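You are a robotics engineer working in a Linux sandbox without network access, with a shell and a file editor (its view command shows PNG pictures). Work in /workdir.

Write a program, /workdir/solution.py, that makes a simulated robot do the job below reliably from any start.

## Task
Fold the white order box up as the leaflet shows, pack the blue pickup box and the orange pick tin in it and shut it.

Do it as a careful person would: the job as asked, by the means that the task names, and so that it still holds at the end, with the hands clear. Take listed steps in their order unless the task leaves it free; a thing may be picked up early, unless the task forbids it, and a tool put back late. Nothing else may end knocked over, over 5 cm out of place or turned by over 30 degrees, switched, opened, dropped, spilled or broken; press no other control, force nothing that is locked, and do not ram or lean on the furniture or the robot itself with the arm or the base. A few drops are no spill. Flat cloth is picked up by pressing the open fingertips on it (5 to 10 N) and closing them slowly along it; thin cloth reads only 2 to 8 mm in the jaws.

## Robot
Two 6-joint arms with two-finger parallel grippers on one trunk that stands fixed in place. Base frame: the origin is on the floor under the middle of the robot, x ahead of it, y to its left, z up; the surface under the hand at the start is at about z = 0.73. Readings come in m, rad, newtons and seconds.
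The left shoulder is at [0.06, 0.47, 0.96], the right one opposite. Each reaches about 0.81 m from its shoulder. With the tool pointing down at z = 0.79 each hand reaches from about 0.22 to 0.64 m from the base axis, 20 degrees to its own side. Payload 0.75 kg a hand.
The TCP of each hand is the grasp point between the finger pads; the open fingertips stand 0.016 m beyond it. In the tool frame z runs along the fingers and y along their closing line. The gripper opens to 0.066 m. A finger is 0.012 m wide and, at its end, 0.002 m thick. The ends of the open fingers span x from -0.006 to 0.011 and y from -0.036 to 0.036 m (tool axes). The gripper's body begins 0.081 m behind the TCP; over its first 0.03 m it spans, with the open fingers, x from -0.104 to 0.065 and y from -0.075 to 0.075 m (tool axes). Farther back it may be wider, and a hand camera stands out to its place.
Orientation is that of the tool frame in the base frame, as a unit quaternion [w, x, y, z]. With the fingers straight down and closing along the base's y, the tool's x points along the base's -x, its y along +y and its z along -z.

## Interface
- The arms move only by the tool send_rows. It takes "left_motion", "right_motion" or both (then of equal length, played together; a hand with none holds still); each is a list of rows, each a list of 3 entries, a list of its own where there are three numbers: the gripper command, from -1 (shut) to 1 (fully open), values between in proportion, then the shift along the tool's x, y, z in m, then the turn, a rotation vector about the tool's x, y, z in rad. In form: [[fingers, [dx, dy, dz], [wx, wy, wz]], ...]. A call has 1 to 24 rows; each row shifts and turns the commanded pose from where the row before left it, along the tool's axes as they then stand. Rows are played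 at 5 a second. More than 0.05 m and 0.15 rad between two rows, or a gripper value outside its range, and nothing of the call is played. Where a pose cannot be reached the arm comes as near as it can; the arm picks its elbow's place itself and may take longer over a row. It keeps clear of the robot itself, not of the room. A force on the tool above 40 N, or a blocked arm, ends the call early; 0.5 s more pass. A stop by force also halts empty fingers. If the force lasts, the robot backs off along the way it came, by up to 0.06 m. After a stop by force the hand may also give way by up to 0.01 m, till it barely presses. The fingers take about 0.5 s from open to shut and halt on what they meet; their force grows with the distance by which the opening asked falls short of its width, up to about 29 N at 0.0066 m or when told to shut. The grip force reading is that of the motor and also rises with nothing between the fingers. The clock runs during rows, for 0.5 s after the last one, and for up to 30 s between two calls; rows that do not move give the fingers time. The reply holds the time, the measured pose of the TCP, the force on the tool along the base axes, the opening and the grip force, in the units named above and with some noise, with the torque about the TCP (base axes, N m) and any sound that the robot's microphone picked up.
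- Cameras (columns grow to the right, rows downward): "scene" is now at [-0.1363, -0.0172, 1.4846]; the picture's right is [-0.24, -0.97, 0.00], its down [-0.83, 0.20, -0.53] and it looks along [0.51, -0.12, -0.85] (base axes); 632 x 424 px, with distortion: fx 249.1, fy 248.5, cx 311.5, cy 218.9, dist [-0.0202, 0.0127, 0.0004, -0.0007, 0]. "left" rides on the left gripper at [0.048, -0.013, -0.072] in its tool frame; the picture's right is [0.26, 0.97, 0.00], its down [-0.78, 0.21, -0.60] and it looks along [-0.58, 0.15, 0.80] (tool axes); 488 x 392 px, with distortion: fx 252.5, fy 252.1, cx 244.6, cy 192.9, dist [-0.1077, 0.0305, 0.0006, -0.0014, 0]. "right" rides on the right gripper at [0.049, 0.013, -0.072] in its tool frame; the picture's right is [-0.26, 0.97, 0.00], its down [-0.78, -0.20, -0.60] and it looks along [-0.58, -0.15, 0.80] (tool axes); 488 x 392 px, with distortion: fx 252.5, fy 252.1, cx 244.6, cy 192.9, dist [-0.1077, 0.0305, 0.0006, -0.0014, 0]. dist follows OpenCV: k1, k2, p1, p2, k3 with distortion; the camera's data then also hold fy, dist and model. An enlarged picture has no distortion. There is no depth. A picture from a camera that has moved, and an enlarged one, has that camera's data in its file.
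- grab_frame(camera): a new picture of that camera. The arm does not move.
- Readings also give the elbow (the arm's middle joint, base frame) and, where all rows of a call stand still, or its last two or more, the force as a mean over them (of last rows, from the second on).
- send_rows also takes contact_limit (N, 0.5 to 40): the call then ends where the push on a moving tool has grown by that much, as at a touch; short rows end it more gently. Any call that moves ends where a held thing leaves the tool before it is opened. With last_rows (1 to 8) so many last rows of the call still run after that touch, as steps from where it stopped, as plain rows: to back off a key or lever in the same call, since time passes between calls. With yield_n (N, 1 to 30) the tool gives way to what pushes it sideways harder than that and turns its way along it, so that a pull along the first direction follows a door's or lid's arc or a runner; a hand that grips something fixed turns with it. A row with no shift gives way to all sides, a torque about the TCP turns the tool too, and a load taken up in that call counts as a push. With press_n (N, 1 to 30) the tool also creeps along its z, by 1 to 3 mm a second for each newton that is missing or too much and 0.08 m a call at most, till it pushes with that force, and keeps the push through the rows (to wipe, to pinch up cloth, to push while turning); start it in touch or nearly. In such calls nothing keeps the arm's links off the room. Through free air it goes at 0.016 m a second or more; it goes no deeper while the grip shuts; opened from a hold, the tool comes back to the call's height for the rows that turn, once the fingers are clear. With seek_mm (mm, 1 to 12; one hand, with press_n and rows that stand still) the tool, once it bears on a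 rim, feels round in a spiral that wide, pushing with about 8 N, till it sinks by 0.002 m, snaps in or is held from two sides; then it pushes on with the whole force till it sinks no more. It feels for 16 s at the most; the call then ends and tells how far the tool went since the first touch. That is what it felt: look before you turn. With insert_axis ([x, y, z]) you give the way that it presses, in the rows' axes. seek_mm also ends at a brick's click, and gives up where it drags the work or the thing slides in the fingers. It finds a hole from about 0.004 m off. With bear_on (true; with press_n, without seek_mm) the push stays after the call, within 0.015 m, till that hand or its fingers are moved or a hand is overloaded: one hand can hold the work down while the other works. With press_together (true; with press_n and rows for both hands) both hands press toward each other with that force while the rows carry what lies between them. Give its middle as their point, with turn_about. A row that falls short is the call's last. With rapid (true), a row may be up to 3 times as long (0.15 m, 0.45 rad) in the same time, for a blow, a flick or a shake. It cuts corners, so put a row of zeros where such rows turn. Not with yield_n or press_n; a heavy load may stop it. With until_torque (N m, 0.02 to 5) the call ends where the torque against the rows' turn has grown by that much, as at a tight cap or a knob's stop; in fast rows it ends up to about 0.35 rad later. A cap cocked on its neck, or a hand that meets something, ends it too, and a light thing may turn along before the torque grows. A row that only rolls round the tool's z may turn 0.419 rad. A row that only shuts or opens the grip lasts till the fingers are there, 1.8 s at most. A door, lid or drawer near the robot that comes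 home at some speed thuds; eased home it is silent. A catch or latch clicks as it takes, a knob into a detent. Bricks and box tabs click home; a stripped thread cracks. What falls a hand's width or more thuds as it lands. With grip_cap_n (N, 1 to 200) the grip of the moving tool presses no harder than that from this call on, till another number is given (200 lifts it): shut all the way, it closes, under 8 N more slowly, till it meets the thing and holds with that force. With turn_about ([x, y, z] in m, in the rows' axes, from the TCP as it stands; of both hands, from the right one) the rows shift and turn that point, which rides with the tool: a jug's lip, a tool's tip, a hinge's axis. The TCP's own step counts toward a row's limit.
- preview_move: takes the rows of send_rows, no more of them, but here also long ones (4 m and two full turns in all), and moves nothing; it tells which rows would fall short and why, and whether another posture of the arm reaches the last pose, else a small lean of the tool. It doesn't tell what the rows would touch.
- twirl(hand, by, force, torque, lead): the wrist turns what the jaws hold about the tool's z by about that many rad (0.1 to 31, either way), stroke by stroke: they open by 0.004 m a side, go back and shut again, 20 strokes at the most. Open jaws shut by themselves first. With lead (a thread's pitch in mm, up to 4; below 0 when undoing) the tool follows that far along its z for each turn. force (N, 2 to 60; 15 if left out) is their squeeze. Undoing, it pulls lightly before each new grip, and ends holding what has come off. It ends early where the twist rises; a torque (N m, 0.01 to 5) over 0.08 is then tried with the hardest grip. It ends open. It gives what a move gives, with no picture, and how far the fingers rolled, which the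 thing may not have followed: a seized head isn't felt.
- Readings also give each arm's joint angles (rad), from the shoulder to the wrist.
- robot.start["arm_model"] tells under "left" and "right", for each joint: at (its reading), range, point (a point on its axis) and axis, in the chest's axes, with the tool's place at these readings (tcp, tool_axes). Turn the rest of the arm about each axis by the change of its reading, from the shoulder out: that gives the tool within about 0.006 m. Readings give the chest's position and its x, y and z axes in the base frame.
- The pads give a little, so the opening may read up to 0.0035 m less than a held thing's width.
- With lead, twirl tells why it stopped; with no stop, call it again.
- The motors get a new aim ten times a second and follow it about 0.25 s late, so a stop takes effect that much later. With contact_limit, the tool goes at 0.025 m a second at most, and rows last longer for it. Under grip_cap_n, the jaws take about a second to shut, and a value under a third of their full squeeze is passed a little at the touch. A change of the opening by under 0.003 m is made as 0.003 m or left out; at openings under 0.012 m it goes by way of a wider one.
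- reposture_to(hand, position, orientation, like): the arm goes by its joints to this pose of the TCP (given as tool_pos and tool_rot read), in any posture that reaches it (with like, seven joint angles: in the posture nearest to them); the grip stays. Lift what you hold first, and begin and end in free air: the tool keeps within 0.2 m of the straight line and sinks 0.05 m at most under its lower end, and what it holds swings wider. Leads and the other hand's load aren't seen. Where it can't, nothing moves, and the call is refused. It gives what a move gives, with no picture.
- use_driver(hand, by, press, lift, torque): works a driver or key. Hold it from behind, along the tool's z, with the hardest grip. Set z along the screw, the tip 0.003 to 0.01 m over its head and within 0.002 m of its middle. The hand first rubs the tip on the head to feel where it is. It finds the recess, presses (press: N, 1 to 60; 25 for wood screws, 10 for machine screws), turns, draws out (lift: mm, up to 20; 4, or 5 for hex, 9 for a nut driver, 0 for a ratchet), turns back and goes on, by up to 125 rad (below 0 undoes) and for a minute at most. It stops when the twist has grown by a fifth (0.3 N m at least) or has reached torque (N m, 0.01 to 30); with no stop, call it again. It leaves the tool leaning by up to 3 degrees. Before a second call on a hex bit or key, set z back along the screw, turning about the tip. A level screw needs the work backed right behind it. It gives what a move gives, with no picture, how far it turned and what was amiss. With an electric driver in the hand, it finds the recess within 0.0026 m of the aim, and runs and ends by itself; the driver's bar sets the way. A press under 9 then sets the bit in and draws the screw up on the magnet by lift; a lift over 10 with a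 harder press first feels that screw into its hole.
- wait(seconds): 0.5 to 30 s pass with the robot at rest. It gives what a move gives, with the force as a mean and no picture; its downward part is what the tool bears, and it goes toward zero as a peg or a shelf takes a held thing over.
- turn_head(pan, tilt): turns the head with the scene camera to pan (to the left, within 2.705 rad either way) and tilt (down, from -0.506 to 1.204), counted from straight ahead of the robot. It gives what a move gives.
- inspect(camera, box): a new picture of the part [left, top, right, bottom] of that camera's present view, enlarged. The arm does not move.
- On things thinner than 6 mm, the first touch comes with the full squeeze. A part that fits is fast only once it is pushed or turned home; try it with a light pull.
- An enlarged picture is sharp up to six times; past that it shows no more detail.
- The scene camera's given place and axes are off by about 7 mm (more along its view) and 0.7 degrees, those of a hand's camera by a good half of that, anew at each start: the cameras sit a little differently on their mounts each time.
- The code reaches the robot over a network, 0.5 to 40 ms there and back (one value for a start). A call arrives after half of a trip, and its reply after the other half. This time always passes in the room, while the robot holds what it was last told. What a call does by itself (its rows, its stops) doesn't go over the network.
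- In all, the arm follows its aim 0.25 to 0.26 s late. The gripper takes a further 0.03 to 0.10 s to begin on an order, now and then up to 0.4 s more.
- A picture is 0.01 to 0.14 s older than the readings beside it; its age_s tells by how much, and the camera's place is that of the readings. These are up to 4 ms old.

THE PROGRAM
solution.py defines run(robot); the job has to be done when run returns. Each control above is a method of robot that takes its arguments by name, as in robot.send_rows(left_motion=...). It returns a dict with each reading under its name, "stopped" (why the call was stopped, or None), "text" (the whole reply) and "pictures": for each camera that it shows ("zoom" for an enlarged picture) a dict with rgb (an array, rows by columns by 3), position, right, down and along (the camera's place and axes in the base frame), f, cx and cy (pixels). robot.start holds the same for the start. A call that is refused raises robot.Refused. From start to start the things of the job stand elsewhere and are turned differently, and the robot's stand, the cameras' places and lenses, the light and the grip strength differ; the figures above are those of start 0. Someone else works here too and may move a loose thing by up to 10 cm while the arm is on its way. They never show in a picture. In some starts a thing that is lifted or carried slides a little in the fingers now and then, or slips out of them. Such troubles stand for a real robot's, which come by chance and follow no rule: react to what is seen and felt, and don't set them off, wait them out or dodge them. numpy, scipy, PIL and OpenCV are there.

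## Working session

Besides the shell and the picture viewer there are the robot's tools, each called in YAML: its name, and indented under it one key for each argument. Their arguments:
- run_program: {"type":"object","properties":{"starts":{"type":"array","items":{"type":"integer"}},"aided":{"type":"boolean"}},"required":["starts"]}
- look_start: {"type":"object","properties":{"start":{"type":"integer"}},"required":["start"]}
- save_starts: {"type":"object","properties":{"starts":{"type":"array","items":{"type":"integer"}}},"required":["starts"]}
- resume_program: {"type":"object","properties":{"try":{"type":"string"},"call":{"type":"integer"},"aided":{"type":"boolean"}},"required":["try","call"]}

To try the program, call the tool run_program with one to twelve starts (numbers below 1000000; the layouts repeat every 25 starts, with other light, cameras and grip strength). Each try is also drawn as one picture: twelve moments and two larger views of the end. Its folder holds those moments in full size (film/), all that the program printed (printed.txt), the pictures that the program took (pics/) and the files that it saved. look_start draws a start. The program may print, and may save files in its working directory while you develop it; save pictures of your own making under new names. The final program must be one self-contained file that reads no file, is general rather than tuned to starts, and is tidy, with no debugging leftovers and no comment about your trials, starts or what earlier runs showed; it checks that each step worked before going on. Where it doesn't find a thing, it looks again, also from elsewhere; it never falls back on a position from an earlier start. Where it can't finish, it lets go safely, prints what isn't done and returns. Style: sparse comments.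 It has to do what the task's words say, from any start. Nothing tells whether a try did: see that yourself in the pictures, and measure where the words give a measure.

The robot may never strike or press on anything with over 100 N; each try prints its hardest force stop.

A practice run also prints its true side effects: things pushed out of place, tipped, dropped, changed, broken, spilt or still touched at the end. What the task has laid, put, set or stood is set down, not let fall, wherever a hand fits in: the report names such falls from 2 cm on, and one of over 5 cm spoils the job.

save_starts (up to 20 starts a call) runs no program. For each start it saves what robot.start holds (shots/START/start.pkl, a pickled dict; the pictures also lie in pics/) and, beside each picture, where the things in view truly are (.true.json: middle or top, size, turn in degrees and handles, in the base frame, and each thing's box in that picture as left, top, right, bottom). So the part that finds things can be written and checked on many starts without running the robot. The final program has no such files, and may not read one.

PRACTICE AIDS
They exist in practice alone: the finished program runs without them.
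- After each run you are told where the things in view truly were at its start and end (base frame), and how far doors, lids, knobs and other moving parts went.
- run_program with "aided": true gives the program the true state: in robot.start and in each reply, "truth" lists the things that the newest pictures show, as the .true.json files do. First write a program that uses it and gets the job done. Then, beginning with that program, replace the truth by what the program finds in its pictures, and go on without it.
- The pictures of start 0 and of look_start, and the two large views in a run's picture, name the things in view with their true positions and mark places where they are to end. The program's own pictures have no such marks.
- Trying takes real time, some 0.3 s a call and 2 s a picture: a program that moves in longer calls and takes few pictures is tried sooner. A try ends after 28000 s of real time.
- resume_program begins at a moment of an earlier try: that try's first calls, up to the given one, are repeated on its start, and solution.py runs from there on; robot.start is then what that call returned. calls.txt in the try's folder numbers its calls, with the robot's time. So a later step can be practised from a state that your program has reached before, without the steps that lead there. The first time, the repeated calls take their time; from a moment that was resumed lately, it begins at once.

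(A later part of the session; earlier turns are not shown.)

```bash
cd /workdir; cat dev/steps.py
```

```text
class Sides(Folder):
    def hold(self, arm, p, press=17, lean=22, out=None):
        """Bring shut fingers over a point; gives the pose that presses on it."""
        pose = self.finger(arm, p, lean, out).but(F=-press * Z)
        return max((pose.but(R=pose.R @ rotv(Z * roll * DEG)) for roll in (0, 30, -30, 60, -60)), key=lambda pose: min(arm.room([pose]), 0.9))

    def against(self, arm, way, other, hold, **options):
        """Move one hand while the other holds the work against its push."""
        return self.move({arm: way, other: [hold.but(F=hold.F - 0.6 * p.F * [1, 1, 0]) for p in way]}, **options)

    def engage(self, arm, c, rest, w, other, hold, push):
        """Pin the blank with one hand; slide a fingertip of the other along the table to the flap's edge."""
        edge = c.width * (cos(rest) - 0.3 * sin(rest))
        away = c.width + 10
        self.move({arm: arm.route(c.tip(away, 30, w), TABLE + 0.09), other: other.route(hold.up(0.03), TABLE + 0.09)}, free=True)
        self.move({arm: [c.tip(away, 12, w)], other: [hold.up(0.012)]}, free=True, step=0.008)
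        self.move({arm: [c.tip(away, 0, w), c.tip(away, 0, w, (0, -5))], other: [hold.up(0), hold]}, step=0.005)
        self.against(arm, [c.tip(edge + 5, 0, w, (-3, -4)), c.tip(edge, 0, w, (-6, -4)), c.tip(edge, 0, w, (-push, -4))], other, hold)
        self.note('engaged', c, arm)
        c.anchor(arm)
        return edge

    def pry(self, c, rest, inside, arm, other, hold, push):
        """Break in a crease that lies this far inside the flap's own, by lifting the blank at the flap's edge."""
        w = 0.05
        span = inside + self.engage(arm, c, rest, w, other, hold, push)
        need = 270 / span
        lift = lambda t: c.tip(span * cos(t) - inside, span * sin(t), w, (-push * cos(t) - need * sin(t), need * cos(t) - push * sin(t)))
        self.against(arm, [lift(t) for t in (1.5, 4, 7, 11, 16, 21, 26, 31, 36, 37)], other, hold)
        self.note('pried', c, arm, 'wall top', 'inner wall')
        self.against(arm, [lift(t) for t in (30, 22, 14, 8, 4)], other, hold)
        self.against(arm, [c.tip(c.width, 15, w), c.tip(c.width + 15, 15, w)], other, hold)
        self.move({arm: [arm.aim.up(0.06)], other: [hold.up(0), hold.up(0.08)]})

    def pry_side(self, box, name, arm, other):
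        rest = box.angles[name]
        hold = self.hold(other, box.at(-120 * np.sign(FLAPS[name][0][0]), 0, 3))
        self.pry(Crease(box, name, arm, 0, 22), rest, 183, arm, other, hold, 10 if rest < 4 else 6)

    def sweep(self, box, name, arm, other, top=142):
        """Fold a side in, far enough over for it to spring back upright."""
        c, w, rest = Crease(box, name, arm, 20), 0.036, box.angles[name]
        hold = self.hold(other, box.at(-40 * np.sign(FLAPS[name][0][0]), 60 * other.side, 3), 17, 28, -other.side * box.B @ Y)
        self.engage(arm, c, rest, w, other, hold, 7)
        for pair in np.reshape(np.r_[rest + 6, rest + 14, np.linspace(rest + 24, top, 11), top], (-1, 2)):
            way = [c.bend(t, min(15, c.width * sin(rest) + 0.3 * (t - rest)), w, rest, 8 * cos(min(1.2 * t, 90))) for t in pair]
            self.against(arm, way, other, hold)
            arm.lean_in()
        self.note('swept', c, arm)
        arm.bias = np.zeros(6)
        self.against(arm, [c.bend(t, 15, w, 75) for t in np.linspace(top - 10, 68, 5)] + [c.tip(26, 70, w)], other, hold)
        self.move({arm: [arm.aim.up(0.02)], other: [hold.up(0), hold.up(0.09)]})

    def ear(self, box, s, e, lean, top=162):
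        """One finger takes an ear round by its free end, then the jaws pinch it toward its side; s and e tell the corner."""
        def pose(angle, push=1.3):
            late = np.clip(angle / 90, 0, 1)
            r = (56 - 0.33 * lean) * (1 - late) + 38 * late
            w = min(60, 2 * r * sin(angle) - 8) if angle > 90 else np.clip(1.2 * angle, 0, 60)
            p = box.at(s * (99.5 - r * sin(angle) + w / 2), -1.8 + e * (93.2 + r * cos(angle)), 27)
            R = frame([0, -e * sin(lean), -cos(lean)], X * e)
            return Pose(p, box.B @ R, w * MM, box.B @ [-s * cos(angle), -e * sin(angle), 0] * push * (angle < 140))
        return ([pose(-36, 0)] + [pose(t) for t in (-10, 5, 20, 35, 50, 50, 65, 80, 95, 110, 125, 140, 152, top, top, top, top)],
                [pose(t, 0) for t in (140, 115, 90, 65)])

    def ears(self, box, e, arm, other):
        hold = self.hold(other, box.at(8, -75 if e > 0 else 62, 3), 15, 32, box.B @ Y * e)
        for s in (1, -1):
            way, back = max((self.ear(box, s, e, lean) for lean in (30, 20, 10, 38, 45)), key=lambda ways: min(arm.room(ways[0]), 0.3))
            name = ('left ' if s < 0 else 'right ') + ('back' if e > 0 else 'front') + ' ear'
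            if s > 0:
                self.move({arm: arm.route(way[0].up(0.045), TABLE + 0.09), other: other.route(hold.up(0.012), TABLE + 0.09)}, free=True)
                self.move({arm: way[:1], other: [hold.up(0), hold]}, step=0.015)
            else:
                self.go(arm, *arm.route(way[0], TABLE + 0.085))
            self.go(arm, *way)
            self.note('round %.1f' % (arm.opening * 1000), None, None, name, name.split()[0] + ' side')
            self.go(arm, *back, back[-1].up(0.06))
            self.note('rest', None, None, name, name.split()[0] + ' side')
        self.go(other, hold.up(0), hold.up(0.09))

    def astride(self, box, s, v):
        """Shut jaws at the foot of a side wall, leaning so that they hold it upright."""
        return Pose(box.at(s * 92.5, v, 9), frame(box.B @ [s * sin(9), -sin(30), -cos(30)], box.B @ X), 0.0)

    def pinch(self, arm, take):
        self.go(arm, *[take.but(w=w).up(w / 8) for w in (0.054, 0.054, 0.04, 0.02, 0, 0, 0, 0, 0, 0, 0)], grip_cap_n=14, step=0.02)

    def unpinch(self, arm, take):
        self.go(arm, take, *[take.but(w=w).up(h) for w, h in ((0, 0), (0.012, 0.001), (0.014, 0.002), (0.02, 0.012), (0.034, 0.025))],
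                take.but(w=0.04).up(0.08), step=0.02)

    def tip_tray(self, box, arm, other):
        """Break in the front crease: the front wall is pinned and the tray is tipped by its near side, pinched upright."""
        hold = self.hold(other, box.at(0, -120, 3), 17, 34, box.B @ Y)
        take, hinge = self.astride(box, -1, 28), box.at(0, -98.3, 1.5)

        def tipped(angle):
            Q = rotv(box.B @ X * angle * DEG)
            return Pose(hinge + Q @ (take.p - hinge), Q @ take.R, 0.0, Q @ Z * 2.2 * (angle > 0))
        self.move({arm: arm.route(take.but(w=0.054).up(0.065), TABLE + 0.09), other: other.route(hold.up(0.012), TABLE + 0.09)}, free=True)
        self.go(other, hold.up(0), hold)
        self.pinch(arm, take)
        self.note('gripped %.1f' % (arm.opening * 1000), None, None, 'left side', 'front wall')
        self.go(arm, *[tipped(t) for t in np.linspace(5, 40, 8)], tipped(40))
        self.note('tipped', None, None, 'left side', 'front wall', 'back wall')
        self.go(arm, *[tipped(t) for t in np.linspace(34, 0, 6)], take, take.up(-0.003).but(F=-15 * Z))
        self.go(other, hold.up(0), hold.up(0.06))

    def roll(self, box, arm, other):
        """Stand the front wall up and roll its inner wall over the ears."""
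        c = Crease(box, 'front wall', arm, 25, 20)
        names = 'wall top', 'inner wall', 'left side', 'right side', 'left front ear', 'right front ear'
        near, far = self.astride(box, -1, 28), self.astride(box, 1, 15)

        def lead(out, z, tilt, w, push=(0, 0)):
            """The leading fingertip at this place; the other trails it."""
            pose = c.tip(out + w * cos(tilt), z - w * sin(tilt), w * MM, push, tilt, 22 * (1 - tilt / 45))
            return pose.but(at=-pose.at)

        def over(angle, r, tilt, w, need=7):
            return lead(-3 - 4 * min(angle / 135, 1) - r * sin(angle) + 2 * cos(angle), 53 + r * cos(angle) + 2 * sin(angle), tilt, w,
                        (-need * max(cos(angle), 0), -need * sin(angle)))

        def say(tag):
            self.note('%s w%.1f N%.0f z%.1f Fz%.0f' % (tag, arm.opening * 1000, arm.squeeze, arm.tip[2] * 1000 - 730, arm.push()[2]), None, None, 'front wall', *names[:4])
        self.travel(arm, lead(122, 16, 45, 0), TABLE + 0.09)
        hold = other.aim
        arc = lambda t, r: lead(r * cos(t), r * sin(t) + 1.5, 45, 0, (-2.8 * sin(t), 2.8 * cos(t)))
        for tag, way in (('under', [lead(122, 7, 45, 0), lead(108, 7, 45, 0), lead(96, 7, 45, 0)]), (90, [arc(12, 93), arc(20, 90), arc(30, 86), arc(45, 84), arc(60, 84), arc(75, 84), arc(90, 84)]),
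                         (75, [over(10, 33, 45, 20), over(25, 34, 45, 42), over(40, 35, 45, 56), over(55, 35, 42, 58), over(76, 35, 33, 56)])):
            self.against(arm, way, other, hold)
            say(tag)
        self.unpinch(other, near)
        say('let go')
        self.travel(other, far.but(w=0.054).up(0.07), TABLE + 0.085)
        self.pinch(other, far)
        self.go(other, far.up(-0.003).but(F=-8 * Z))
        say('far')
        self.go(arm, over(85, 35, 28, 52), over(92, 35, 24, 49), over(105, 35, 17, 46), over(120, 36, 9, 42))
        say(120)
        self.go(arm, over(135, 40, 0, 40), over(146, 47, -4, 36), over(152, 53, -5, 33), lead(-29, 3, -5, 33), lead(-29, 3, -5, 33), grip_cap_n=200)
        say(150)
        vice = lambda w, tilt, z: lead(0, 0, tilt, w).but(p=lead(-max(w, 10) / 2 + 2, z, 0, 0).p)
        self.clicks = 0
        self.go(arm, *[vice(w, tilt, 3) for w, tilt in ((26, -5), (20, -3), (14, -1), (7, 1), (0, 3), (0, 5), (0, 5))])
        say('shut')
        for _ in range(4):
            if arm.opening < 0.0105:
                break
            self.go(arm, *[vice(0, tilt, 3) for tilt in (0, -5, -5, 0, 6, 6)])
            say('rock')
        self.unpinch(other, far)
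        self.go(arm, *[vice(0, 0, 3)] * 3, grip_cap_n=10)
        first = arm.tip
        for attempt, v in enumerate((-91, -91, -87, -95, -89)):
            press = self.hold(other, box.at(70, v, 52) + (arm.tip - first) * [1, 1, 0], 16 + 3 * attempt, 35, box.B @ [-sin(12), -cos(12), 0])
            self.travel(other, press.up(0.018), TABLE + (0.07 if attempt else 0.085))
            self.go(other, press.up(0), press, press, step=0.007)
            say('press')
            if not self.clicks:
                self.release(arm, vice(0, 0, 3), 0.014)
                self.go(arm, *[vice(0, 0, 3)] * 6, grip_cap_n=10)
                say('again')
            self.go(other, press.up(0), press.up(0.018))
            if self.clicks:
                break
        self.go(other, press.up(0.03).but(p=press.p + box.B @ [0, 0.1, 0.05]))
        self.release(arm, vice(0, 0, 3), 0.026)
        self.go(arm, arm.aim.up(0.07))
        say('rolled')
        if not self.clicks:
            raise Failed('the tabs of the front wall did not click in')
```

```bash
cd /workdir; cat dev/lid.py dev/aid.py dev/job.py
```

```text
class Lid(Sides):
    def on_flap(self, box, flap, w=0.0, r=12):
        """Jaws on the faces of the lid's flap, leaning toward the left arm."""
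        way = np.array([0, cos(flap), sin(flap)])
        p, L = box.lid(*([0, 183.2, 0] + r * way))
        return Pose(p, L @ frame(sin(25) * X - cos(25) * way, np.cross(way, X)), w)

    def on_front(self, box, tilt=0, w=0.0):
        """Jaws on the faces of the front wall, with the tray tipped on that wall's foot."""
        Q, foot = rotv(box.B @ X * tilt * DEG), box.at(0, -100)
        return Pose(foot + Q @ (box.at(-40, -95, 24) - foot), Q @ frame(box.B @ [sin(25), 0, -cos(25)], box.B @ Y), w)

    def carry(self, arm, box, goal, flap, r):
        """Swing the box round by its flap."""
        self.go(arm, *[self.on_flap(b, flap, r=r) for b in box.stages(goal, 16)], free=True)
        seen = self.note('turned', None, None, 'back wall', 'lid', 'lid flap')
        off = (goal.c - seen.c) @ goal.B @ X * goal.B @ X
        self.go(arm, *[arm.aim.but(p=arm.aim.p + off)] * 2)

    def raise_lid(self, box, arm, other, goal):
        """Stand the back wall and the lid up, and turn the box to the goal by the flap."""
        names = 'back wall', 'lid', 'lid flap'
        at = lambda back, lid, flap=0, r=12: self.on_flap(box.bent(back, lid), flap, r=r)
        take, hold = at(10, 0).but(p=box.at(0, 327, 84), w=JAWS), self.on_front(box)
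        self.move({arm: arm.route(take.back(0.06), TABLE + 0.09), other: other.route(hold.but(w=0.045).up(0.05), TABLE + 0.085)}, free=True)
        self.go(other, hold.but(w=0.045), free=True, step=0.015)
        self.go(other, *[hold.but(w=w) for w in (0.03, 0.015, 0, 0)], grip_cap_n=200)
        self.note('front %.1f' % (other.opening * 1000), None, None, 'wall top', 'inner wall')
        self.go(other, *[self.on_front(box, t) for t in (3, 6, 10, 14, 14)])
        take = take.but(p=take.p + (other.tip - other.aim.p) @ box.B @ Y * box.B @ Y)
        self.go(arm, take, *[take.but(w=w) for w in (0.04, 0.02, 0, 0)], step=0.02)
        self.note('gripped %.1f' % (arm.opening * 1000), None, None, *names)
        self.move({arm: [take.but(w=0).toward(at(13, 7), t) for t in (0.25, 0.5, 0.75, 1, 1)], other: [self.on_front(box, t) for t in (10, 6, 3, 0, -2)]})
        slip = (other.tip - other.aim.p) @ box.B @ Y
        box = Box(box.at(0, slip / MM), box.yaw)
        for tag, way in (('A', [at(t, 7 + (t - 13) / 7, 0, 12 + t / 4.5) for t in range(20, 93, 8)] + [at(92, 25, 0, 32)]),
                         ('B', [at(92 - 50 * t, 25 + 65 * t, -20 * t, 32 - 10 * t) for t in np.linspace(0.15, 1, 7)]),
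                         ('D', [at(44, t, 0, 20) for t in (68, 53)])):
            self.go(arm, *way, free=tag != 'A')
            self.note('%s %.1f %s' % (tag, arm.opening * 1000, (box.B.T @ (arm.tip - arm.aim.p) * 1000).round()), None, None, *names)
        self.go(other, hold)
        self.release(other, hold, 0.03)
        self.go(other, hold.but(w=0.03).up(0.04), self.finger(other, box.at(0, -200, 80), 26).but(w=0.03), self.finger(other, np.array([0.33, -0.3, 0.87])))
        self.carry(arm, box.bent(44, 53), goal, 0, 20)

    def on_wing(self, box, side, angle, w=0.0):
        """Jaws on the faces of a wing, from its upper end."""
        way = np.array([side * cos(angle), 0, sin(angle)])
        p, L = box.lid(*([87.3 * side, 140, 0] + 17 * way))
        return Pose(p, L @ frame(-cos(62) * way - sin(62) * Y, np.cross(way, Y)), w)

    def round_wing(self, box, side, u, n, w, tilt, push=0):
        """Jaws across the lid's edge, with the finger behind the lid so far out from the wing's crease and off the lid."""
        across, way = np.array([side * sin(tilt), 0, cos(tilt)]), np.array([side * cos(tilt), 0, -sin(tilt)])
        p, L = box.lid(*([(87.3 + u) * side, 110, n] + across * w / 2))
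        return Pose(p, L @ frame(-cos(20) * way - sin(20) * Y, side * across), w * MM, -side * push * L @ X)

    def both(self, way, **options):
        return self.move({arm: way(-arm.side) for arm in self.arms}, **options)

    def tell(self, tag):
        box = self.look()
        return self.note('%s %s' % (tag, [(round(a.opening * 1000), (box.B.T @ (a.tip - a.aim.p) * 1000).round().astype(int).tolist()) for a in self.arms]),
                         None, None, 'back wall', 'lid', 'left lid wing', 'right lid wing', 'lid flap')

    def roll_wings(self):
        """Roll the wings in by their faces."""
        left, right = self.arms
        box = self.tell('standing')
        wing = lambda *more: self.on_wing(box, *more)
        self.go(right, *right.route(wing(1, 0, JAWS).back(0.05).up(0.02), TABLE + 0.2))
        for arm in (right, left):
            wide = wing(-arm.side, 0, JAWS)
            if arm is left:
                self.release(left, left.aim, 0.04)
                self.go(left, left.aim.back(0.052), wide.back(0.1))
            self.go(arm, wide.back(0.045), free=True)
            self.go(arm, wide, *[wide.but(w=w) for w in (0.04, 0.02, 0, 0)], step=0.02)
        self.tell('taken')
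        for a, b in (((0, 0), (60, 60)), ((60, 60), (142, 45)), ((142, 45), (70, 70)), ((70, 70), (60, 142)), ((60, 142), (68, 68))):
            self.both(lambda side: [wing(side, t) for t in np.linspace(a[side > 0], b[side > 0], 10)])
        self.tell('rolled')
        box = box.bent(box.angles['back wall'] - 3, box.angles['lid'] - 6)
        self.both(lambda side: [wing(side, 68, w).back(d) for w, d in ((0, 0), (0.02, 0), (0.03, 0), (0.03, 0), (0.03, 0.045))])

    def pinch_wings(self, goal):
        """Pinch the wings flat on the lid, so that they spring back square."""
        box = self.tell('free')
        at = lambda *more: self.round_wing(box, *more)
        self.both(lambda side: [at(side, 35, -28, 66, 25).up(0.07), at(side, 15, -28, 66, 25)], free=True)
        self.both(lambda side: [at(side, -10, -28, 66, 25), at(side, -10, -10, 54, 25), at(side, -10, 5, 44, 25), at(side, -10, 12, 40, 25)], step=0.015)
        self.tell('backed')
        self.zoom(box, 130, 200)
        self.both(lambda side: [at(side, u, 12, w, t, 6) for u, w, t in ((-12, 36, 17), (-14, 33, 8), (-18, 30, 0), (-23, 26, 0))])
        self.tell('round')
        self.both(lambda side: [at(side, u, 12, w, 0, f) for u, w, f in ((-25, 20, 5), (-25, 12, 4), (-25, 0, 2), (-25, 0, 0), (-25, 0, 0), (-25, 0, 0))])
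        self.tell('pinched')
        self.zoom(box, 130, 200)
        box = goal.bent(42, 56)
        self.both(lambda side: [at(side, -22, -2, 0, 0)] * 2, step=0.015)
        return lambda side: [at(side, u, n, w, 0) for u, n, w in ((-22, -3, 20), (-20, -3, 34), (-10, -3, 36), (5, -7, 40), (40, -12, 45))]

    def fold_flap(self, leave, goal):
        """Fold the flap in while the other hand holds the lid, and turn the box to the goal by it."""
        left, right = self.arms
        self.go(left, *leave(-1))
        box = self.tell('held')
        wide = self.on_flap(box, 0, JAWS)
        self.go(left, left.aim.up(0.1), *left.route(wide.back(0.05), wide.back(0.05).p[2])[1:], free=True)
        self.go(left, wide, *[wide.but(w=w) for w in (0.04, 0.02, 0, 0)], step=0.02)
        self.tell('flap')
        self.go(left, *[self.on_flap(box, t) for t in np.linspace(10, 115, 10)])
        self.tell('folded')
        self.go(left, *[self.on_flap(box, t) for t in np.linspace(105, 55, 5)])
        self.go(right, *leave(1), self.finger(right, np.array([0.33, -0.3, 0.9])))
        box = self.tell('let go')
        self.go(left, self.on_flap(box.bent(38, 46), 58))
        self.carry(left, box.bent(38, 46), goal, 58, 12)
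        self.release(left, left.aim, 0.04)
        out = left.aim.back(0.04)
        self.go(left, out, out.but(p=out.p + goal.B @ [-0.13, 0, 0]), self.finger(left, np.array([0.3, 0.36, 0.95])))
        self.tell('turned back')

    def pack(self, box, centre, yaw, size, spots):
        arm = self.right
        grips = []
        for (u, v, turn), lean, flip in itertools.product(spots, (0, 10, -10, 20, -20), (0, 180)):
            hand = frame([sin(lean), 0, -cos(lean)], Y)
            for again in (0, 180):
                take = Pose(centre + Z * (0.006 - size[2] / 2), rotv(Z * (yaw + flip * DEG)) @ hand)
                put = Pose(box.at(u, v, 9), box.B @ rotv(Z * (turn + again) * DEG) @ hand, 0.0)
                way = [take.up(0.11).toward(put.up(0.11), t) for t in np.linspace(0, 1, 8)]
                swing = np.linalg.norm(logr(take.R.T @ put.R))
                grips.append((min(arm.room([take, *way, put]), 0.4) - 0.002 * abs(lean) - 0.03 * swing, take, put))
        _, take, put = max(grips, key=lambda grip: grip[0])
        self.travel(arm, take.up(0.05), TABLE + 0.1)
        self.go(arm, take, free=True, step=0.015)
        self.go(arm, *[take.but(w=0)] * 6, grip_cap_n=12)
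        print('held', arm.opening, arm.squeeze)
        self.go(arm, take.but(w=0).up(0.08), put.up(0.085), put.up(0.02), free=True)
        self.go(arm, put.up(-0.002), put.up(-0.002), step=0.006)
        self.release(arm, put, size[1] + 0.012)
        self.go(arm, arm.aim.up(0.09))

    def shut(self, box):
        """One hand brings the lid down and backs the box; the other tucks the flap in."""
        left, right = self.arms
        stop = self.finger(right, box.at(0, -104, 28), 50, box.B @ Y)

        def behind(v, push=0):
            across = box.B @ [0, -sin(48), cos(48)]
            return Pose(box.at(0, v, 32) + across * JAWS / 2, frame(box.B @ [0, -cos(48), -sin(48)], -across), JAWS, -push * box.B @ Y, Y * JAWS / 2)

        def tuck(gape, s, tilt, push=0, press=0):
            """One fingertip on the lid, so far from its crease; the other hangs over the flap."""
            p, L = box.bent(88, 92 - gape).lid(0, s, -1.5)
            across = L @ [0, cos(tilt), sin(tilt)]
            return Pose(p + across * JAWS / 2, frame(L @ [0, -sin(tilt), cos(tilt)], across), JAWS, -push * L @ Y - press * Z)
        self.move({left: left.route(behind(260), TABLE + 0.09), right: right.route(stop.back(0.015), TABLE + 0.09)}, free=True)
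        self.go(right, stop, step=0.008)
        self.against(left, [behind(v, 0 if v > 190 else 4) for v in (220, 195, 180, 165, 150, 135, 120, 110, 102, 97, 97)], right, stop)
        self.tell('lowered')
        over = tuck(32, 155, 32)
        self.go(right, stop.back(0.05), tuck(32, 240, 38).up(0.02), tuck(32, 200, 34).up(0.04), over.up(0.04), over.up(0.018), free=True)
        self.go(right, over, tuck(22, 155, 22), step=0.012)
        self.tell('on lid')
        for way in ([(21, 140, 20, 1), (20, 132, 18, 4), (19, 124, 17, 7)], [(18, 118, 16, 8), (17, 117, 16, 8)], [(14, 117, 16, 8, 1), (12, 117, 16, 8, 2), (10, 117, 16, 8, 2)],
                    [(10, 121, 16, 3, 2), (10, 127, 16, 0, 2), (10, 134, 16, -1.5, 2), (10, 140, 16, -1.5, 2)], [(9, 140, 8, -1, 2), (7, 140, 0, 0, 3)]):
            self.move({right: [tuck(*step) for step in way], left: [behind(97 + 4 * (step[3] < 1), max(step[3], 0)) for step in way]})
            self.tell(way[-1])
        self.zoom(box, 0, 160)
        self.go(left, behind(150).up(0.06))
        self.go(right, tuck(3, 140, -4, 0, 4), tuck(0, 140, -7, 0, 6), tuck(0, 140, -7, 0, 16), tuck(0, 140, -7, 0, 16))
        self.tell('pressed')
        self.zoom(box, 0, 160)
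        self.go(right, tuck(0, 140, -7), tuck(0, 140, -7).up(0.08))
        self.tell('shut')
        self.take(self.robot.wait(seconds=10))
        self.tell('later')
        self.zoom(box, 0, 160)
np.set_printoptions(precision=3, suppress=True, linewidth=200)
def sync(m, arm, up=0.0):
    p = arm.tip - TIP * arm.R[:, 2] + Z * up; R = arm.R
    m.take(m.robot.reposture_to(hand=arm.name, position=p.tolist(), orientation=np.roll(Rot.from_matrix(R).as_quat(), 1).tolist()))
    arm.settle(arm.opening); arm.cmd = Pose(p + TIP * R[:, 2], R)
class Truth:
    def __init__(s, m):
        s.m = m; s.T = {}; take = m.take; s.add(m.robot.start)
        def t(r):
            for l in r.get('text', '').splitlines():
                if 'heard' in l: print('  ', l)
            s.add(r); return take(r)
        m.take = t
    def add(s, r):
        T = {t['name'].replace('white order box ', ''): t for t in r.get('truth', [])}
        s.T.update(T)
        pts = [(T[k][f], uv) for k, f, uv in (('inside', 'top', (0, 0)), ('white order box', 'centre', (0, -1.7)), ('left side', 'pivot', (-91.5, -1.7)),
               ('right side', 'pivot', (91.5, -1.7)), ('front wall', 'pivot', (0, -98.3)), ('back wall', 'pivot', (0, 94.9))) if k in T]
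        if not pts: return
        P, Q = np.array([p[:2] for p, _ in pts]), np.array([q for _, q in pts]) / 1000
        s.z = np.mean([p[2] for p, _ in pts]) + 0.0015
        yaws = [T[k]['yaw'] * DEG for k in ('inside', 'white order box') if k in T]
        a = yaws[0] if yaws else getattr(s, 'yaw', 0)
        if np.ptp(Q, axis=0).max() > 0.09:
            p, q = P - P.mean(0), Q - Q.mean(0)
            b = np.arctan2((q[:, 0] * p[:, 1] - q[:, 1] * p[:, 0]).sum(), (p * q).sum())
            a = b if not yaws or abs(a - b) < 0.6 * DEG else a
        s.yaw, s.c = a, np.r_[(P - Q @ rotv(Z * a)[:2, :2].T).mean(0), TABLE]
    def look(s, cam='scene'):
        r = s.m.robot.grab_frame(camera=cam); s.add(r); s.fresh = {t['name'].replace('white order box ', '') for t in r.get('truth', [])}; return s.pose()
    def pose(s):
        return s.c, rotv(Z * s.yaw)
    def __getitem__(s, k): return s.T[k]['now'] if k in s.T else None
    def say(s, a, tag, *parts):
        c, B = s.pose()
        print(tag, *[s[p] for p in parts], f"w{a.opening*1000:.1f}/{a.squeeze}", 'M', (B.T @ a.torque).round(1), 'F', (B.T @ a.force).round(0).astype(int), 'e', (1000 * B.T @ (a.tip - a.aim.p)).round(0).astype(int), s.T['inside']['top'], round(np.degrees(logr(B)[2])))
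class Job(Lid):
    def __init__(s, robot):
        super().__init__(robot); s.T = Truth(s)
    def shift(s, box, goal, spots):
        super().shift(box, goal, spots); s.goal = goal
    def look(s, cam='scene'):
        if type(s.robot).__name__ == 'Mock' and hasattr(s, 'goal'):
            s.z = 0; return Box(s.goal.c, s.goal.yaw, {**{k: v['now'] for k, v in s.T.T.items() if 'now' in v}, **getattr(s, 'fake', {})})
        c, B = s.T.look(cam); s.z = s.T.z
        return Box(c, logr(B)[2], {k: v['now'] for k, v in s.T.T.items() if 'now' in v})
    def park(s, arm):
        s.travel(arm, s.finger(arm, np.array([0.33, -0.33 if arm is s.right else 0.47, 0.93])), 0.86)
    def zoom(s, box, v=0, size=150):
        pic = s.robot.grab_frame(camera='scene')['pictures']['scene']
        d = box.at(0, v, 20) - pic['position']; z = d @ pic['along']
        x, y = pic['cx'] + pic['f'] * (d @ pic['right']) / z, pic['cy'] + pic['f'] * (d @ pic['down']) / z
        s.T.add(s.robot.inspect(camera='scene', box=[int(x - size / 2), int(y - size / 3), int(x + size / 2), int(y + size / 3)]))
    def note(s, tag, c=None, arm=None, *names):
        b = s.look(); t = ''
        if c: F = arm.push(); t = f"{c.name} {b.angles.get(c.name)} at {c.felt(arm).round().astype(int)} F{np.round([F @ c.n, F @ c.a, F[2]]).astype(int)}"
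        print(tag, t, *[b.angles.get(n) if n in getattr(s.T, 'fresh', ()) else '?' for n in names], (b.c[:2] * 1000).round().astype(int), round(s.z * 1000 - 733), round(b.yaw / DEG))
        return b
def resumed(robot, c, yaw, **fake):
    j = Job(robot)
    if type(robot).__name__ == 'Mock':
        j.goal = Box(c, yaw * DEG); j.fake = {k.replace('_', ' '): v for k, v in fake.items()}
    else:
        for a in j.arms: sync(j, a, 0.005)
    return j
def guarded(f):
    def run(robot):
        try: f(robot)
        except Failed as e:
            import traceback
            print('FAILED', str(e)[:230], [f'{x.name}:{x.lineno}' for x in traceback.extract_tb(e.__traceback__)][1:-1])
    return run
```

```bash
cd /workdir; cat dev/t1.py dev/t3.py dev/t4.py dev/t5.py dev/t6.py dev/c1.py; cat mock.py; cat window.py; cat v/w1.py
```

```text
import sys,pickle,json,glob,time
exec(open('dev/lib.py').read()); exec(open('dev/fold.py').read()); exec(open('dev/see.py').read())
np.set_printoptions(precision=2, suppress=True, linewidth=200)
def load(p):
    j=json.load(open(p.replace('.png','.json'))); j['rgb']=cv2.imread(p)[...,::-1]; return j
def fit_camera(view, box, reaches=(24,16,10,6,4,3,2,2), hidden=None):
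    p0,R0=view.p,view.R
    for reach in reaches:
        e=Edges(view,box,hidden).search(reach)
        x=np.zeros(6); f=lambda x: e.miss(box,view.p+x[:3],rotv(x[3:])@view.R)
        J=np.column_stack([(f(d)-f(x))/1e-5 for d in np.eye(6)*1e-5])
        for _ in range(5):
            r=f(x); w=e.weight/(1+(r/(0.25*reach))**2)/(0.5*reach)**2
            prior=np.array([0.01]*3+[0.06]*3)**-2; now=np.r_[view.p+x[:3]-p0,logr(rotv(x[3:])@view.R@R0.T)]
            H=J.T@(J*w[:,None])+np.diag(prior); x=x-np.linalg.solve(H,J.T@(w*r)+prior*now)
        view.p,view.R=view.p+x[:3],rotv(x[3:])@view.R
    e=Edges(view,box,hidden).search(2)
    return e,H
def overlay(view,e,k=2):
    im=cv2.resize(view.rgb[...,::-1],None,fx=k,fy=k,interpolation=cv2.INTER_CUBIC)
    for xy,w,o,fr in zip(e.xy,e.weight,e.off,e.free):
        cv2.circle(im,tuple(np.int32((xy*k+(k-1)/2)*4)),5,((0,255,0) if fr else (255,255,0)) if w>0.2 and abs(o)<1.2 else (0,0,255),-1,shift=2)
    return im
exec(open('dev/t1.py').read())
from scipy.optimize import least_squares
out=pickle.load(open('v/cal.pkl','rb'))
def lines(g):
    w,tx,ti,ox,oy,wo,zz=g
    d=np.linspace(2,26,13)[:,None]; L=[]
    for s in (1,-1):
        L+=[(np.array([0,s*33,zz])+np.linspace(-3.5,3.5,6)[:,None]*X, X, Z),
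            (np.array([-w,s*33,zz])+d*[-tx,s*ti,-1], unit([-tx,s*ti,-1]), -X),
            (np.array([w,s*(33+wo),zz])+d*[ox,s*oy,-1], unit([ox,s*oy,-1]), np.array([1,s*0.5,0.6]))]
    return np.vstack([l[0] for l in L])*MM, np.vstack([l[0]*0+l[1] for l in L]), np.vstack([l[0]*0+l[2] for l in L])
g0=np.array([4.9,0.32,0.08,0.26,0.22,2.5,0])
V=[]
for n,(rows,mounts,comp) in out.items():
    for name,(p,R,K) in mounts.items():
        v=View(dict(f=K[0,0],fy=K[1,1],cx=K[0,2],cy=K[1,2],position=p,right=R[:,0],down=R[:,1],along=R[:,2],rgb=comp[name])); V.append(v); v.tag=(n,name)
g=g0.copy(); D=np.zeros((len(V),6))
for v,d in zip(V,D):
    P,A,O=lines(g); xy=v.project(P)[0]; a=v.project(P+A*MM)[0]-xy; o=a[:,::-1]*[1,-1]/np.linalg.norm(a,axis=1,keepdims=True); o*=np.sign(((v.project(P+O*MM)[0]-xy)*o).sum(1))[:,None]
    grid=np.array(list(itertools.product(np.arange(-12,12.1,1),repeat=3)))*MM-[0.003,0,0]
    xy=v.project(P[None]-grid[:,None])[0]; G=v.log.mean(2)
    d[:3]=grid[np.tanh(v.sample(G,xy+2.5*o)-v.sample(G,xy-2.5*o)).sum(1).argmax()]
for reach in (4,3,2):
    M=[]
    for v,d in zip(V,D):
        P,A,O=lines(g); pr=lambda P: v.project(P,v.p+d[:3],rotv(d[3:])@v.R)[0]
        xy=pr(P); a=pr(P+A*MM)-xy; o=a[:,::-1]*[1,-1]/np.linalg.norm(a,axis=1,keepdims=True); o*=np.sign(((pr(P+O*MM)-xy)*o).sum(1))[:,None]
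        st=np.arange(-reach,reach+.01,0.25); G=cv2.GaussianBlur(v.rgb.astype(np.float32).mean(2),(0,0),0.7)
        rise=v.sample(G,xy[:,None]+o[:,None]*(st+1)[:,None])-v.sample(G,xy[:,None]+o[:,None]*(st-1)[:,None])
        M.append((xy+o*st[rise.argmax(1)][:,None],o))
    def res(x):
        g=x[:7]; D=x[7:].reshape(-1,6); P=lines(g)[0]
        return np.concatenate([((v.project(P,v.p+d[:3],rotv(d[3:])@v.R)[0]-m)*o).sum(1) for v,d,(m,o) in zip(V,D,M)]+[(D/np.r_[[0.003]*3,[0.005]*3]).ravel(),(g-g0)/[1,.2,.1,.2,.2,1,0.01]])
    s=least_squares(res,np.r_[g,D.ravel()],loss='soft_l1',f_scale=max(reach/4,1),x_scale=np.r_[g0*0+.1,D.ravel()*0+1e-3]); g=s.x[:7]; D=s.x[7:].reshape(-1,6)
print(g.round(3).tolist(), np.std(s.fun[:640]))
for v,d in zip(V,D): print(v.tag,d[:3]*1000,d[3:]/DEG,(v.p+d[:3])*1000)
pickle.dump({v.tag:d for v,d in zip(V,D)},open('v/mount.pkl','wb'))
ims=[]
for v,d in list(zip(V,D))[:2]:
    im=cv2.resize((255*(v.rgb[...,::-1]/255.)**0.6).astype(np.uint8),None,fx=2,fy=2)
    for xy in v.project(lines(g)[0],v.p+d[:3],rotv(d[3:])@v.R)[0]: cv2.circle(im,tuple(np.int32(xy*2+.5)),1,(0,0,255),-1)
    ims.append(im[150:520,120:860])
cv2.imwrite('v/m.png',np.hstack(ims))
exec(open('dev/t1.py').read())
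from scipy.optimize import least_squares
out=pickle.load(open('v/cal.pkl','rb')); MO=pickle.load(open('v/mount.pkl','rb'))
S=pickle.load(open('shots/0/start.pkl','rb'))
DATA={}
for n,(rows,mounts,comp) in out.items():
    for name,(mp,mR,K) in mounts.items():
        a=Arm(name,S); d=MO[n,name]; mp=mp+d[:3]
        R_=[r for r in rows if r['name']==name and r['n']>0.55*r['N']]
        for r in R_:
            r['tR']=r['Rc']@mR.T; r['tt']=r['p']-r['tR']@mp
            lever=r['tt']-r['p']; A=np.eye(6); A[:3,3:]=-np.array([[0,-lever[2],lever[1]],[lever[2],0,-lever[0]],[-lever[1],lever[0],0]])
            r['C']=A@np.linalg.inv(r['H'])@A.T*0.25
            r['e']=np.r_[r['tt']-r['tip'],logr(r['tR']@r['R'].T)]; r['J']=a.fk(r['q'])[2]
            T=np.zeros((6,6)); T[:3,:3]=r['R']; T[3:,3:]=r['R']; r['T']=T
        DATA[n,name]=a,R_
def fit(rows,feats,prior,floor=(0.0007,0.003)):
    W=[np.linalg.cholesky(np.linalg.inv(r['C']+np.diag(np.repeat(floor,3)**2))).T for r in rows]
    A=np.vstack([w@feats(r) for w,r in zip(W,rows)]); b=np.concatenate([w@r['e'] for w,r in zip(W,rows)])
    x=np.linalg.solve(A.T@A+np.diag(np.array(prior)**-2.),A.T@b)
    return x,np.array([r['e']-feats(r)@x for r in rows])
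if __name__=='__main__':
  for k,(a,rows) in DATA.items():
    E=np.array([r['e'] for r in rows]); rms=lambda E:(np.sqrt((E**2).mean(0))*np.r_[[1000]*3,[1/DEG]*3]).round(1)
    x,res=fit(rows,lambda r:np.hstack([r['J'],r['T']]),[0.05]*6+[0.003]*3+[0.006]*3)
    print(k,'raw',rms(E),'res',rms(res),'dq',(x[:6]/DEG).round(1),'tool',(x[6:9]*1000).round(1),(x[9:]/DEG).round(1),'sd',(np.median([np.sqrt(np.diag(r['C'])) for r in rows],0)*1000).round(1))
__name__='x'; exec(open('dev/t4.py').read())
def gravity(a,q):
    R,p,axes,pts=np.eye(3),a.shoulder,[],[]
    links=(0*X,UPPER*(X*np.sin(CRANK)+Z*np.cos(CRANK)),0*X,FORE*X,0*X,HAND*X)
    for axis,angle,link in zip((Z,Y,Y,X,Y,X),q-[0,0,np.pi/2,0,0,0],links):
        axes.append(R@axis); pts.append(p); R=R@rotv(axis*angle); p=p+R@link
    T=R@FLANGE
    ms=[(1,0.8,pts[1]+(pts[2]-pts[1])*0.68),(2,0.75,pts[2]+(pts[4]-pts[2])*0.6),(4,0.12,pts[4]+T[:,2]*0.04),(5,0.6,pts[4]+T[:,2]*0.11+T[:,0]*0.0)]
    tau=np.array([sum(m*9.81*np.cross(c-pts[j],-Z)@axes[j] for k,m,c in ms if k>=j) for j in range(6)])
    tau[5]=np.cross(T[:,0],-Z)@axes[5]
    return tau
for (n,name),(a,rows) in DATA.items():
    for r in rows: r['g']=gravity(a,r['q'])
keys=list(DATA)
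def pooled(glob,names,own=None,ownp=[]):
    rows=[dict(r,k=i) for i,k in enumerate(keys) for r in DATA[k][1]]; m=6+len(ownp)
    def feats(r):
        F=np.zeros((6,m*len(keys))); F[:,m*r['k']:m*r['k']+m]=np.hstack([r['J']]+([own(r)] if own else [])); return np.hstack([F,r['T'][:,:3],glob(r)])
    G=len(names); x,res=fit(rows,feats,([0.05]*6+ownp)*len(keys)+[0.005]*3+[0.02]*G)
    print('res',(np.sqrt((res**2).mean(0))*np.r_[[1000]*3,[1/DEG]*3]).round(2),'tool',(x[len(x)-G-3:len(x)-G]*1000).round(1),dict(zip(names,(x[len(x)-G:]*1000).round(1).tolist())))
    return x,res,rows
J6=[1,2,3,4,5,6]
pooled(lambda r:np.zeros((6,0)),[])
pooled(lambda r:(r['J']*r['g'])[:,1:],[f'g{j}' for j in J6[1:]])
pooled(lambda r:(r['J']*np.tanh(r['g']/0.03))[:,3:],[f's{j}' for j in J6[3:]])
pooled(lambda r:r['J']*r['went'],[f'w{j}' for j in J6])
pooled(lambda r:r['J']*np.tanh(r['run']/0.02),[f'r{j}' for j in J6])
pooled(lambda r:r['J']*(r['qc']-r['q'])*10,[f'c{j}' for j in J6])
al=lambda r:np.hstack([(r['J']*r['g'])[:,1:],(r['J']*np.tanh(r['g']/0.03))[:,3:],r['J']*np.tanh(r['run']/0.02)]); nm=[f'g{j}' for j in J6[1:]]+[f's{j}' for j in J6[3:]]+[f'r{j}' for j in J6]
pooled(al,nm)
x,res,rows=pooled(al,nm,lambda r:np.eye(6),[0.003]*3+[0.005]*3); print((x[:120].reshape(10,12)[:,6:]*1000).round(1))
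x,res,rows=pooled(al,nm,lambda r:r['J']*(r['q']-[0,.5,1.5,0,1,0]),[0.01]*6); print((x[:120].reshape(10,12)[:,6:]*1000).round(1))
exec(open('dev/t5.py').read().split("J6=")[0])
x,res,rows=pooled(lambda r:np.zeros((6,0)),[])
print('median',np.median(np.abs(res),0)*1000/0.675)
sd=np.array([np.sqrt(np.trace(r['C'][:3,:3])) for r in rows]); e=np.linalg.norm(res[:,:3],axis=1)
for lo,hi in ((0,.4),(.4,.6),(.6,1),(1,2),(2,99)):
    m=(sd*1000>=lo)&(sd*1000<hi); print(lo,m.sum(),np.median(e[m])*1000,np.percentile(e[m],90)*1000)
m=sd<0.0006
D=np.array([np.linalg.lstsq(r['J'],x,rcond=None)[0] for r,x in zip(rows,res)]); print('joint res',np.median(np.abs(D[m]),0)/0.675*1000)
print('tool frame',np.median(np.abs([r['T'].T@x for r,x in zip(rows,res)])[m],0)/0.675*1000)
for k in (1,2,3):
    x2,res2,_=pooled(lambda r:np.zeros((6,0)),[],lambda r:np.hstack([r['J']*np.sin(k*r['q']),r['J']*np.cos(k*r['q'])]),[0.005]*12); print(k,np.median(np.linalg.norm(res2[m,:3],axis=1))*1000,np.median(e[m])*1000)
for nm,own,p in (('base',lambda r:np.vstack([np.hstack([np.eye(3),np.cross(np.eye(3),r['tip']-[0.4,0.1,0.73]).T]),np.hstack([np.zeros((3,3)),np.eye(3)])]),[0.003]*3+[0.005]*3),
   ('tool',lambda r:r['T'],[0.002]*3+[0.006]*3),('grav',lambda r:(r['J']*r['g'])[:,1:],[0.003,0.003,0.02,0.02,0.005]),('run',lambda r:r['J']*np.tanh(r['run']/0.02),[0.004]*6)):
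    x2,res2,_=pooled(lambda r:np.zeros((6,0)),[],own,p); print(nm,np.median(np.linalg.norm(res2[m,:3],axis=1))*1000)
@guarded
def run(robot):
    import pickle
    j = Job(robot); box = j.look(); rng = np.random.default_rng(3); log = []
    for arm in j.arms:
        other = j.arms[arm is j.left]
        j.park(other)
        poses = []
        while len(poses) < 22:
            lean, way = rng.uniform(0, 50), rng.uniform(0, 360)
            p = np.array([rng.uniform(0.29, 0.5), rng.uniform(-0.12, 0.3) if arm is j.left else rng.uniform(-0.15, 0.12), TABLE + rng.uniform(0.05, 0.19)])
            pose = Pose(p, frame([sin(lean) * cos(way), sin(lean) * sin(way), -cos(lean)], rotv(Z * rng.uniform(0, 6.3)) @ X))
            if arm.room([pose]) < 0.25 or (pose.p + HULL @ pose.R.T)[:, 2].min() < TABLE + 0.06 or (pose.p + HULL @ pose.R.T)[:, 0].max() > 0.58: continue
            cam = pose.p + pose.R @ [0.048, -0.013 * arm.side, -0.088]; axes = pose.R @ frame([-0.58, 0.15 * arm.side, 0.8], [-0.78, 0.21 * arm.side, -0.6])
            v = View(dict(f=252, cx=244, cy=193, position=cam, right=axes[:, 0], down=axes[:, 1], along=axes[:, 2], rgb=np.zeros((392, 488, 3), np.uint8)))
            e = Edges(v, box); xy = e.xy[e.xy[:, 1] < 150]
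            if len(xy) > 110 and np.linalg.eigvalsh(e.out[e.xy[:, 1] < 150].T @ e.out[e.xy[:, 1] < 150])[0] > 25: poses.append(pose)
        while poses:
            pose = min(poses, key=lambda p: np.abs(arm.ik(p.p, p.R)[0] - arm.q).max()); poses.remove(pose)
            try:
                j.travel(arm, pose, TABLE + 0.1)
            except Failed as e:
                print(str(e)[:100]); arm.read(robot.wait(seconds=0.5)); sync(j, arm); continue
            r = robot.grab_frame(camera=arm.name)
            log.append((arm.name, r, arm.went.copy(), arm.run.copy(), arm.cmd))
            log[-1] = log[-1][:4] + (arm.ik(arm.cmd.p, arm.cmd.R)[0],)
    j.park(j.right); box = j.look(); j.zoom(box, 85, 240)
    pickle.dump((log, robot.start, j.T.T, box.c, box.yaw), open('log.pkl', 'wb'))
import sys,pickle,json,runpy,copy,numpy as np
sys.path.insert(0,'dev'); import lib
SEEN=set()
import traceback
def where(): return [f'{f.name}:{f.lineno}' for f in traceback.extract_stack() if 'solution' in f.filename and f.name not in('move','go','against','run','travel')]
DENSE=np.array([[x,y,z] for xs,y0,zs in (((-22,0,22),75,(-97,-124)),((48,65),22,(-86,-108)),((-50,-77,-104),30,(-121,-156)),((-35,0,35),35,(-150,-183,-216,-250)),((-15,15),20,(-40,)),((0,),2,(0,))) for x in xs for y in np.linspace(-y0,y0,2+y0//20) for z in zs])/1000
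class Mock:
    class Refused(Exception): pass
    def __init__(s,n):
        s.start=pickle.load(open(f'shots/{n}/start.pkl','rb')); T={}
        for c in ['scene','left','right']:
            for x in json.load(open(f'shots/{n}/pics/000_{c}.true.json'))['things']: T[x['name']]=x
        s.start['truth']=list(T.values()); s.r=copy.deepcopy(s.start); s.A={h:lib.Arm(h,s.start) for h in('left','right')}; s.n=0
        for a in s.A.values(): a.c=(a.tip-0.016*a.R[:,2],a.R)
    def send_rows(s,**kw):
        s.n+=1
        for i in range(max(len(v) for k,v in kw.items() if 'motion' in k)):
            for h,a in s.A.items():
                if h+'_motion' not in kw: continue
                p,R=a.c; g,d,w=kw[h+'_motion'][i]
                if np.linalg.norm(d)>0.05 or np.linalg.norm(w)>0.15: print('TOOFAR',h,s.n,np.round(d,3),np.round(w,3))
                p=p+R@d; R=R@lib.rotv(w); s.r[h+'_opening']=(g+1)*0.033
                P=lib.Pose(p+0.016*R[:,2],R); q,re=a.ik(P.p,P.R)
                if (a.room([P])<-0.15 and (re>0.6 or q[1]>1.2 or q[4]<0.15 or re<0.59)) and (h,s.n) not in SEEN:
                    SEEN.add((h,s.n)); hull=P.p+lib.HULL@P.R.T
                    print('UNREACH',h,s.n,where(),p.round(3),'reach %.3f plate %.3f'%(re,np.maximum(hull[:,0]-0.205,hull[:,2]-0.84).min()),q.round(1))
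                a.c=(p,R); s.r[h+'_tool_pos']=list(p); s.r[h+'_tool_rot']=list(np.roll(lib.Rot.from_matrix(R).as_quat(),1))
            A,B=[a.c[0]+(DENSE+[0,0,0.016])@a.c[1].T for a in s.A.values()]
            gap=np.linalg.norm(A[:,None]-B[None],axis=2).min()
            if gap<0.03 and ('g',s.n) not in SEEN: SEEN.add(('g',s.n)); print('UNR HANDS',s.n,where(),round(gap,3))
        return dict(s.r, text="heard: click")
    def preview_move(s,**kw): return {"text":"ok"}
    def __getattr__(s,k):
        def f(**kw):
            r=copy.copy(s.r); r['pictures']=dict(r['pictures'],zoom=r['pictures']['scene']); return r
        return f
Mock.dummy=1
runpy.run_path('solution.py')['run'](Mock(int(sys.argv[1])))
import sys,pickle
for f in ('lib','fold','see','steps','lid'): exec(open(f'dev/{f}.py').read())
DENSE=np.array([[x,y,z] for xs,y0,zs in (((-22,0,22),75,(-97,-124)),((48,65),22,(-86,-108)),((-50,-77,-104),30,(-121,-156)),((-35,0,35),35,(-150,-183,-216,-250)),((-15,15),20,(-40,)),((0,),2,(0,))) for x in xs for y in np.linspace(-y0,y0,2+y0//20) for z in zs])/1000
import traceback
class R: start=pickle.load(open('shots/10/start.pkl','rb'))
class W(Lid):
    def __init__(s,box):
        super().__init__(R); s.box=box; s.worst={}; s.far=0
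        for a in s.arms: a.aim=s.finger(a,np.array([0.33,0.47 if a.side>0 else -0.33,0.93]))
    def bad(s,k,v):
        if v<s.worst.get(k,(9,))[0]: s.worst[k]=(v,[f.lineno for f in traceback.extract_stack(limit=7) if f.filename=='<string>' and f.name not in ('go','against','travel','both','release','pinch','unpinch')][-1:])
    def move(s,ways,step=0.035,turn=0.125,free=False,**o):
        rows={}
        for arm,way in ways.items():
            rows[arm],a=[],arm.aim
            for b in way:
                c=int(np.ceil(max(np.linalg.norm(b.p-a.p)/0.04,np.linalg.norm(logr(a.R.T@b.R))/0.2,1)-1e-6)); rows[arm]+=[a.toward(b,(i+1)/c) for i in range(c)]; a=b
        for i in range(max(map(len,rows.values()))):
            for arm,way in rows.items():
                if i>=len(way): continue
                p=arm.aim=way[i]; q,reach=arm.ik(p.p,p.R); arm.tip,arm.R,arm.opening=p.p,p.R,p.w
                J=arm.fk(q)[2]; qc=q+J.T@np.r_[p.F,np.cross(p.R@p.at,p.F)]/KP; hull=p.p+HULL@p.R.T; c=arm.fk(qc); hc=c[0]+HULL@c[1].T; n=arm.name[0].upper()
                s.bad(n+'r',(0.6-max(reach,arm.ik(*c[:2])[1]))/0.01); m=np.minimum(qc-LOW,HIGH-qc); s.bad(n+'j%d'%(m.argmin()+1),m.min()/0.02); s.bad(n+'s',(q[4]-0.15)/0.05)
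                s.bad(n+'p',np.maximum(hc[:,0]-0.2,hc[:,2]-0.84).min()/0.01); s.far=max(s.far,hull[:,0].max())
            A,B=[a.aim.p+DENSE@a.aim.R.T for a in s.arms]
            s.bad('g',(np.sqrt(((A[:,None]-B[None])**2).sum(2).min())-0.012)/0.01)
        s.clicks+=1
    def note(s,*a): return s.box
    def look(s,*a): return s.box
    def tell(s,*a): return s.box
    def zoom(s,*a): pass
def scan(name,f,xs,ys,yaws,angles={}):
    print(name)
    for yaw in yaws:
        for y in ys:
            out=[]
            for x in xs:
                b=Box((x,y),yaw*DEG,{**dict.fromkeys(NAMES,0),**angles}); w=W(b); f(w,b)
                k=min(w.worst,key=lambda k:w.worst[k][0]); out.append('%4.1f%-3s:%-3s'%(w.worst[k][0],k,w.worst[k][1][0] if w.worst[k][1] else ''))
            print(' yaw %3d y %.2f'%(yaw,y),' '.join(out))
if __name__=='__main__':
    xs=(.39,.405,.42,.435,.45); print(xs)
    S={'left side':8,'right side':8}
    scan('pry near',lambda w,b:w.pry_side(b,'left side',w.right,w.left),xs,(0.05,0.10),(0,8,16))
    scan('sweep near',lambda w,b:w.sweep(b,'left side',w.right,w.left),xs,(0.05,0.10),(0,8,16),S)
    scan('pry far',lambda w,b:w.pry_side(b,'right side',w.left,w.right),xs,(0.05,0.10),(0,8,16),S)
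    scan('sweep far',lambda w,b:w.sweep(b,'right side',w.left,w.right),xs,(0.05,0.10),(0,8,16),S)
__name__='x'; exec(open('window.py').read())
xs=(.42,.43,.44,.45); print(xs); S={'left side':8,'right side':8}
def sides(w,b):
    w.pry_side(b,'left side',w.right,w.left); w.pry_side(b,'right side',w.left,w.right); w.sweep(b,'right side',w.left,w.right); w.sweep(b,'left side',w.right,w.left)
scan('sides',sides,xs,(0.10,0.13,0.16),(4,9,14),S)
xs=(.375,.39,.405,.42); print(xs)
scan('back ears',lambda w,b:w.ears(b,1,w.left,w.right),xs,(0.04,0.08,0.12),(-8,0,8,16))
scan('front ears',lambda w,b:w.ears(b,-1,w.right,w.left),xs,(0.04,0.08,0.12),(-8,0,8,16))
def tray(w,b): w.tip_tray(b,w.left,w.right); w.roll(b,w.right,w.left)
scan('tray',tray,xs,(0.04,0.08,0.12),(-8,0,8,16))
```

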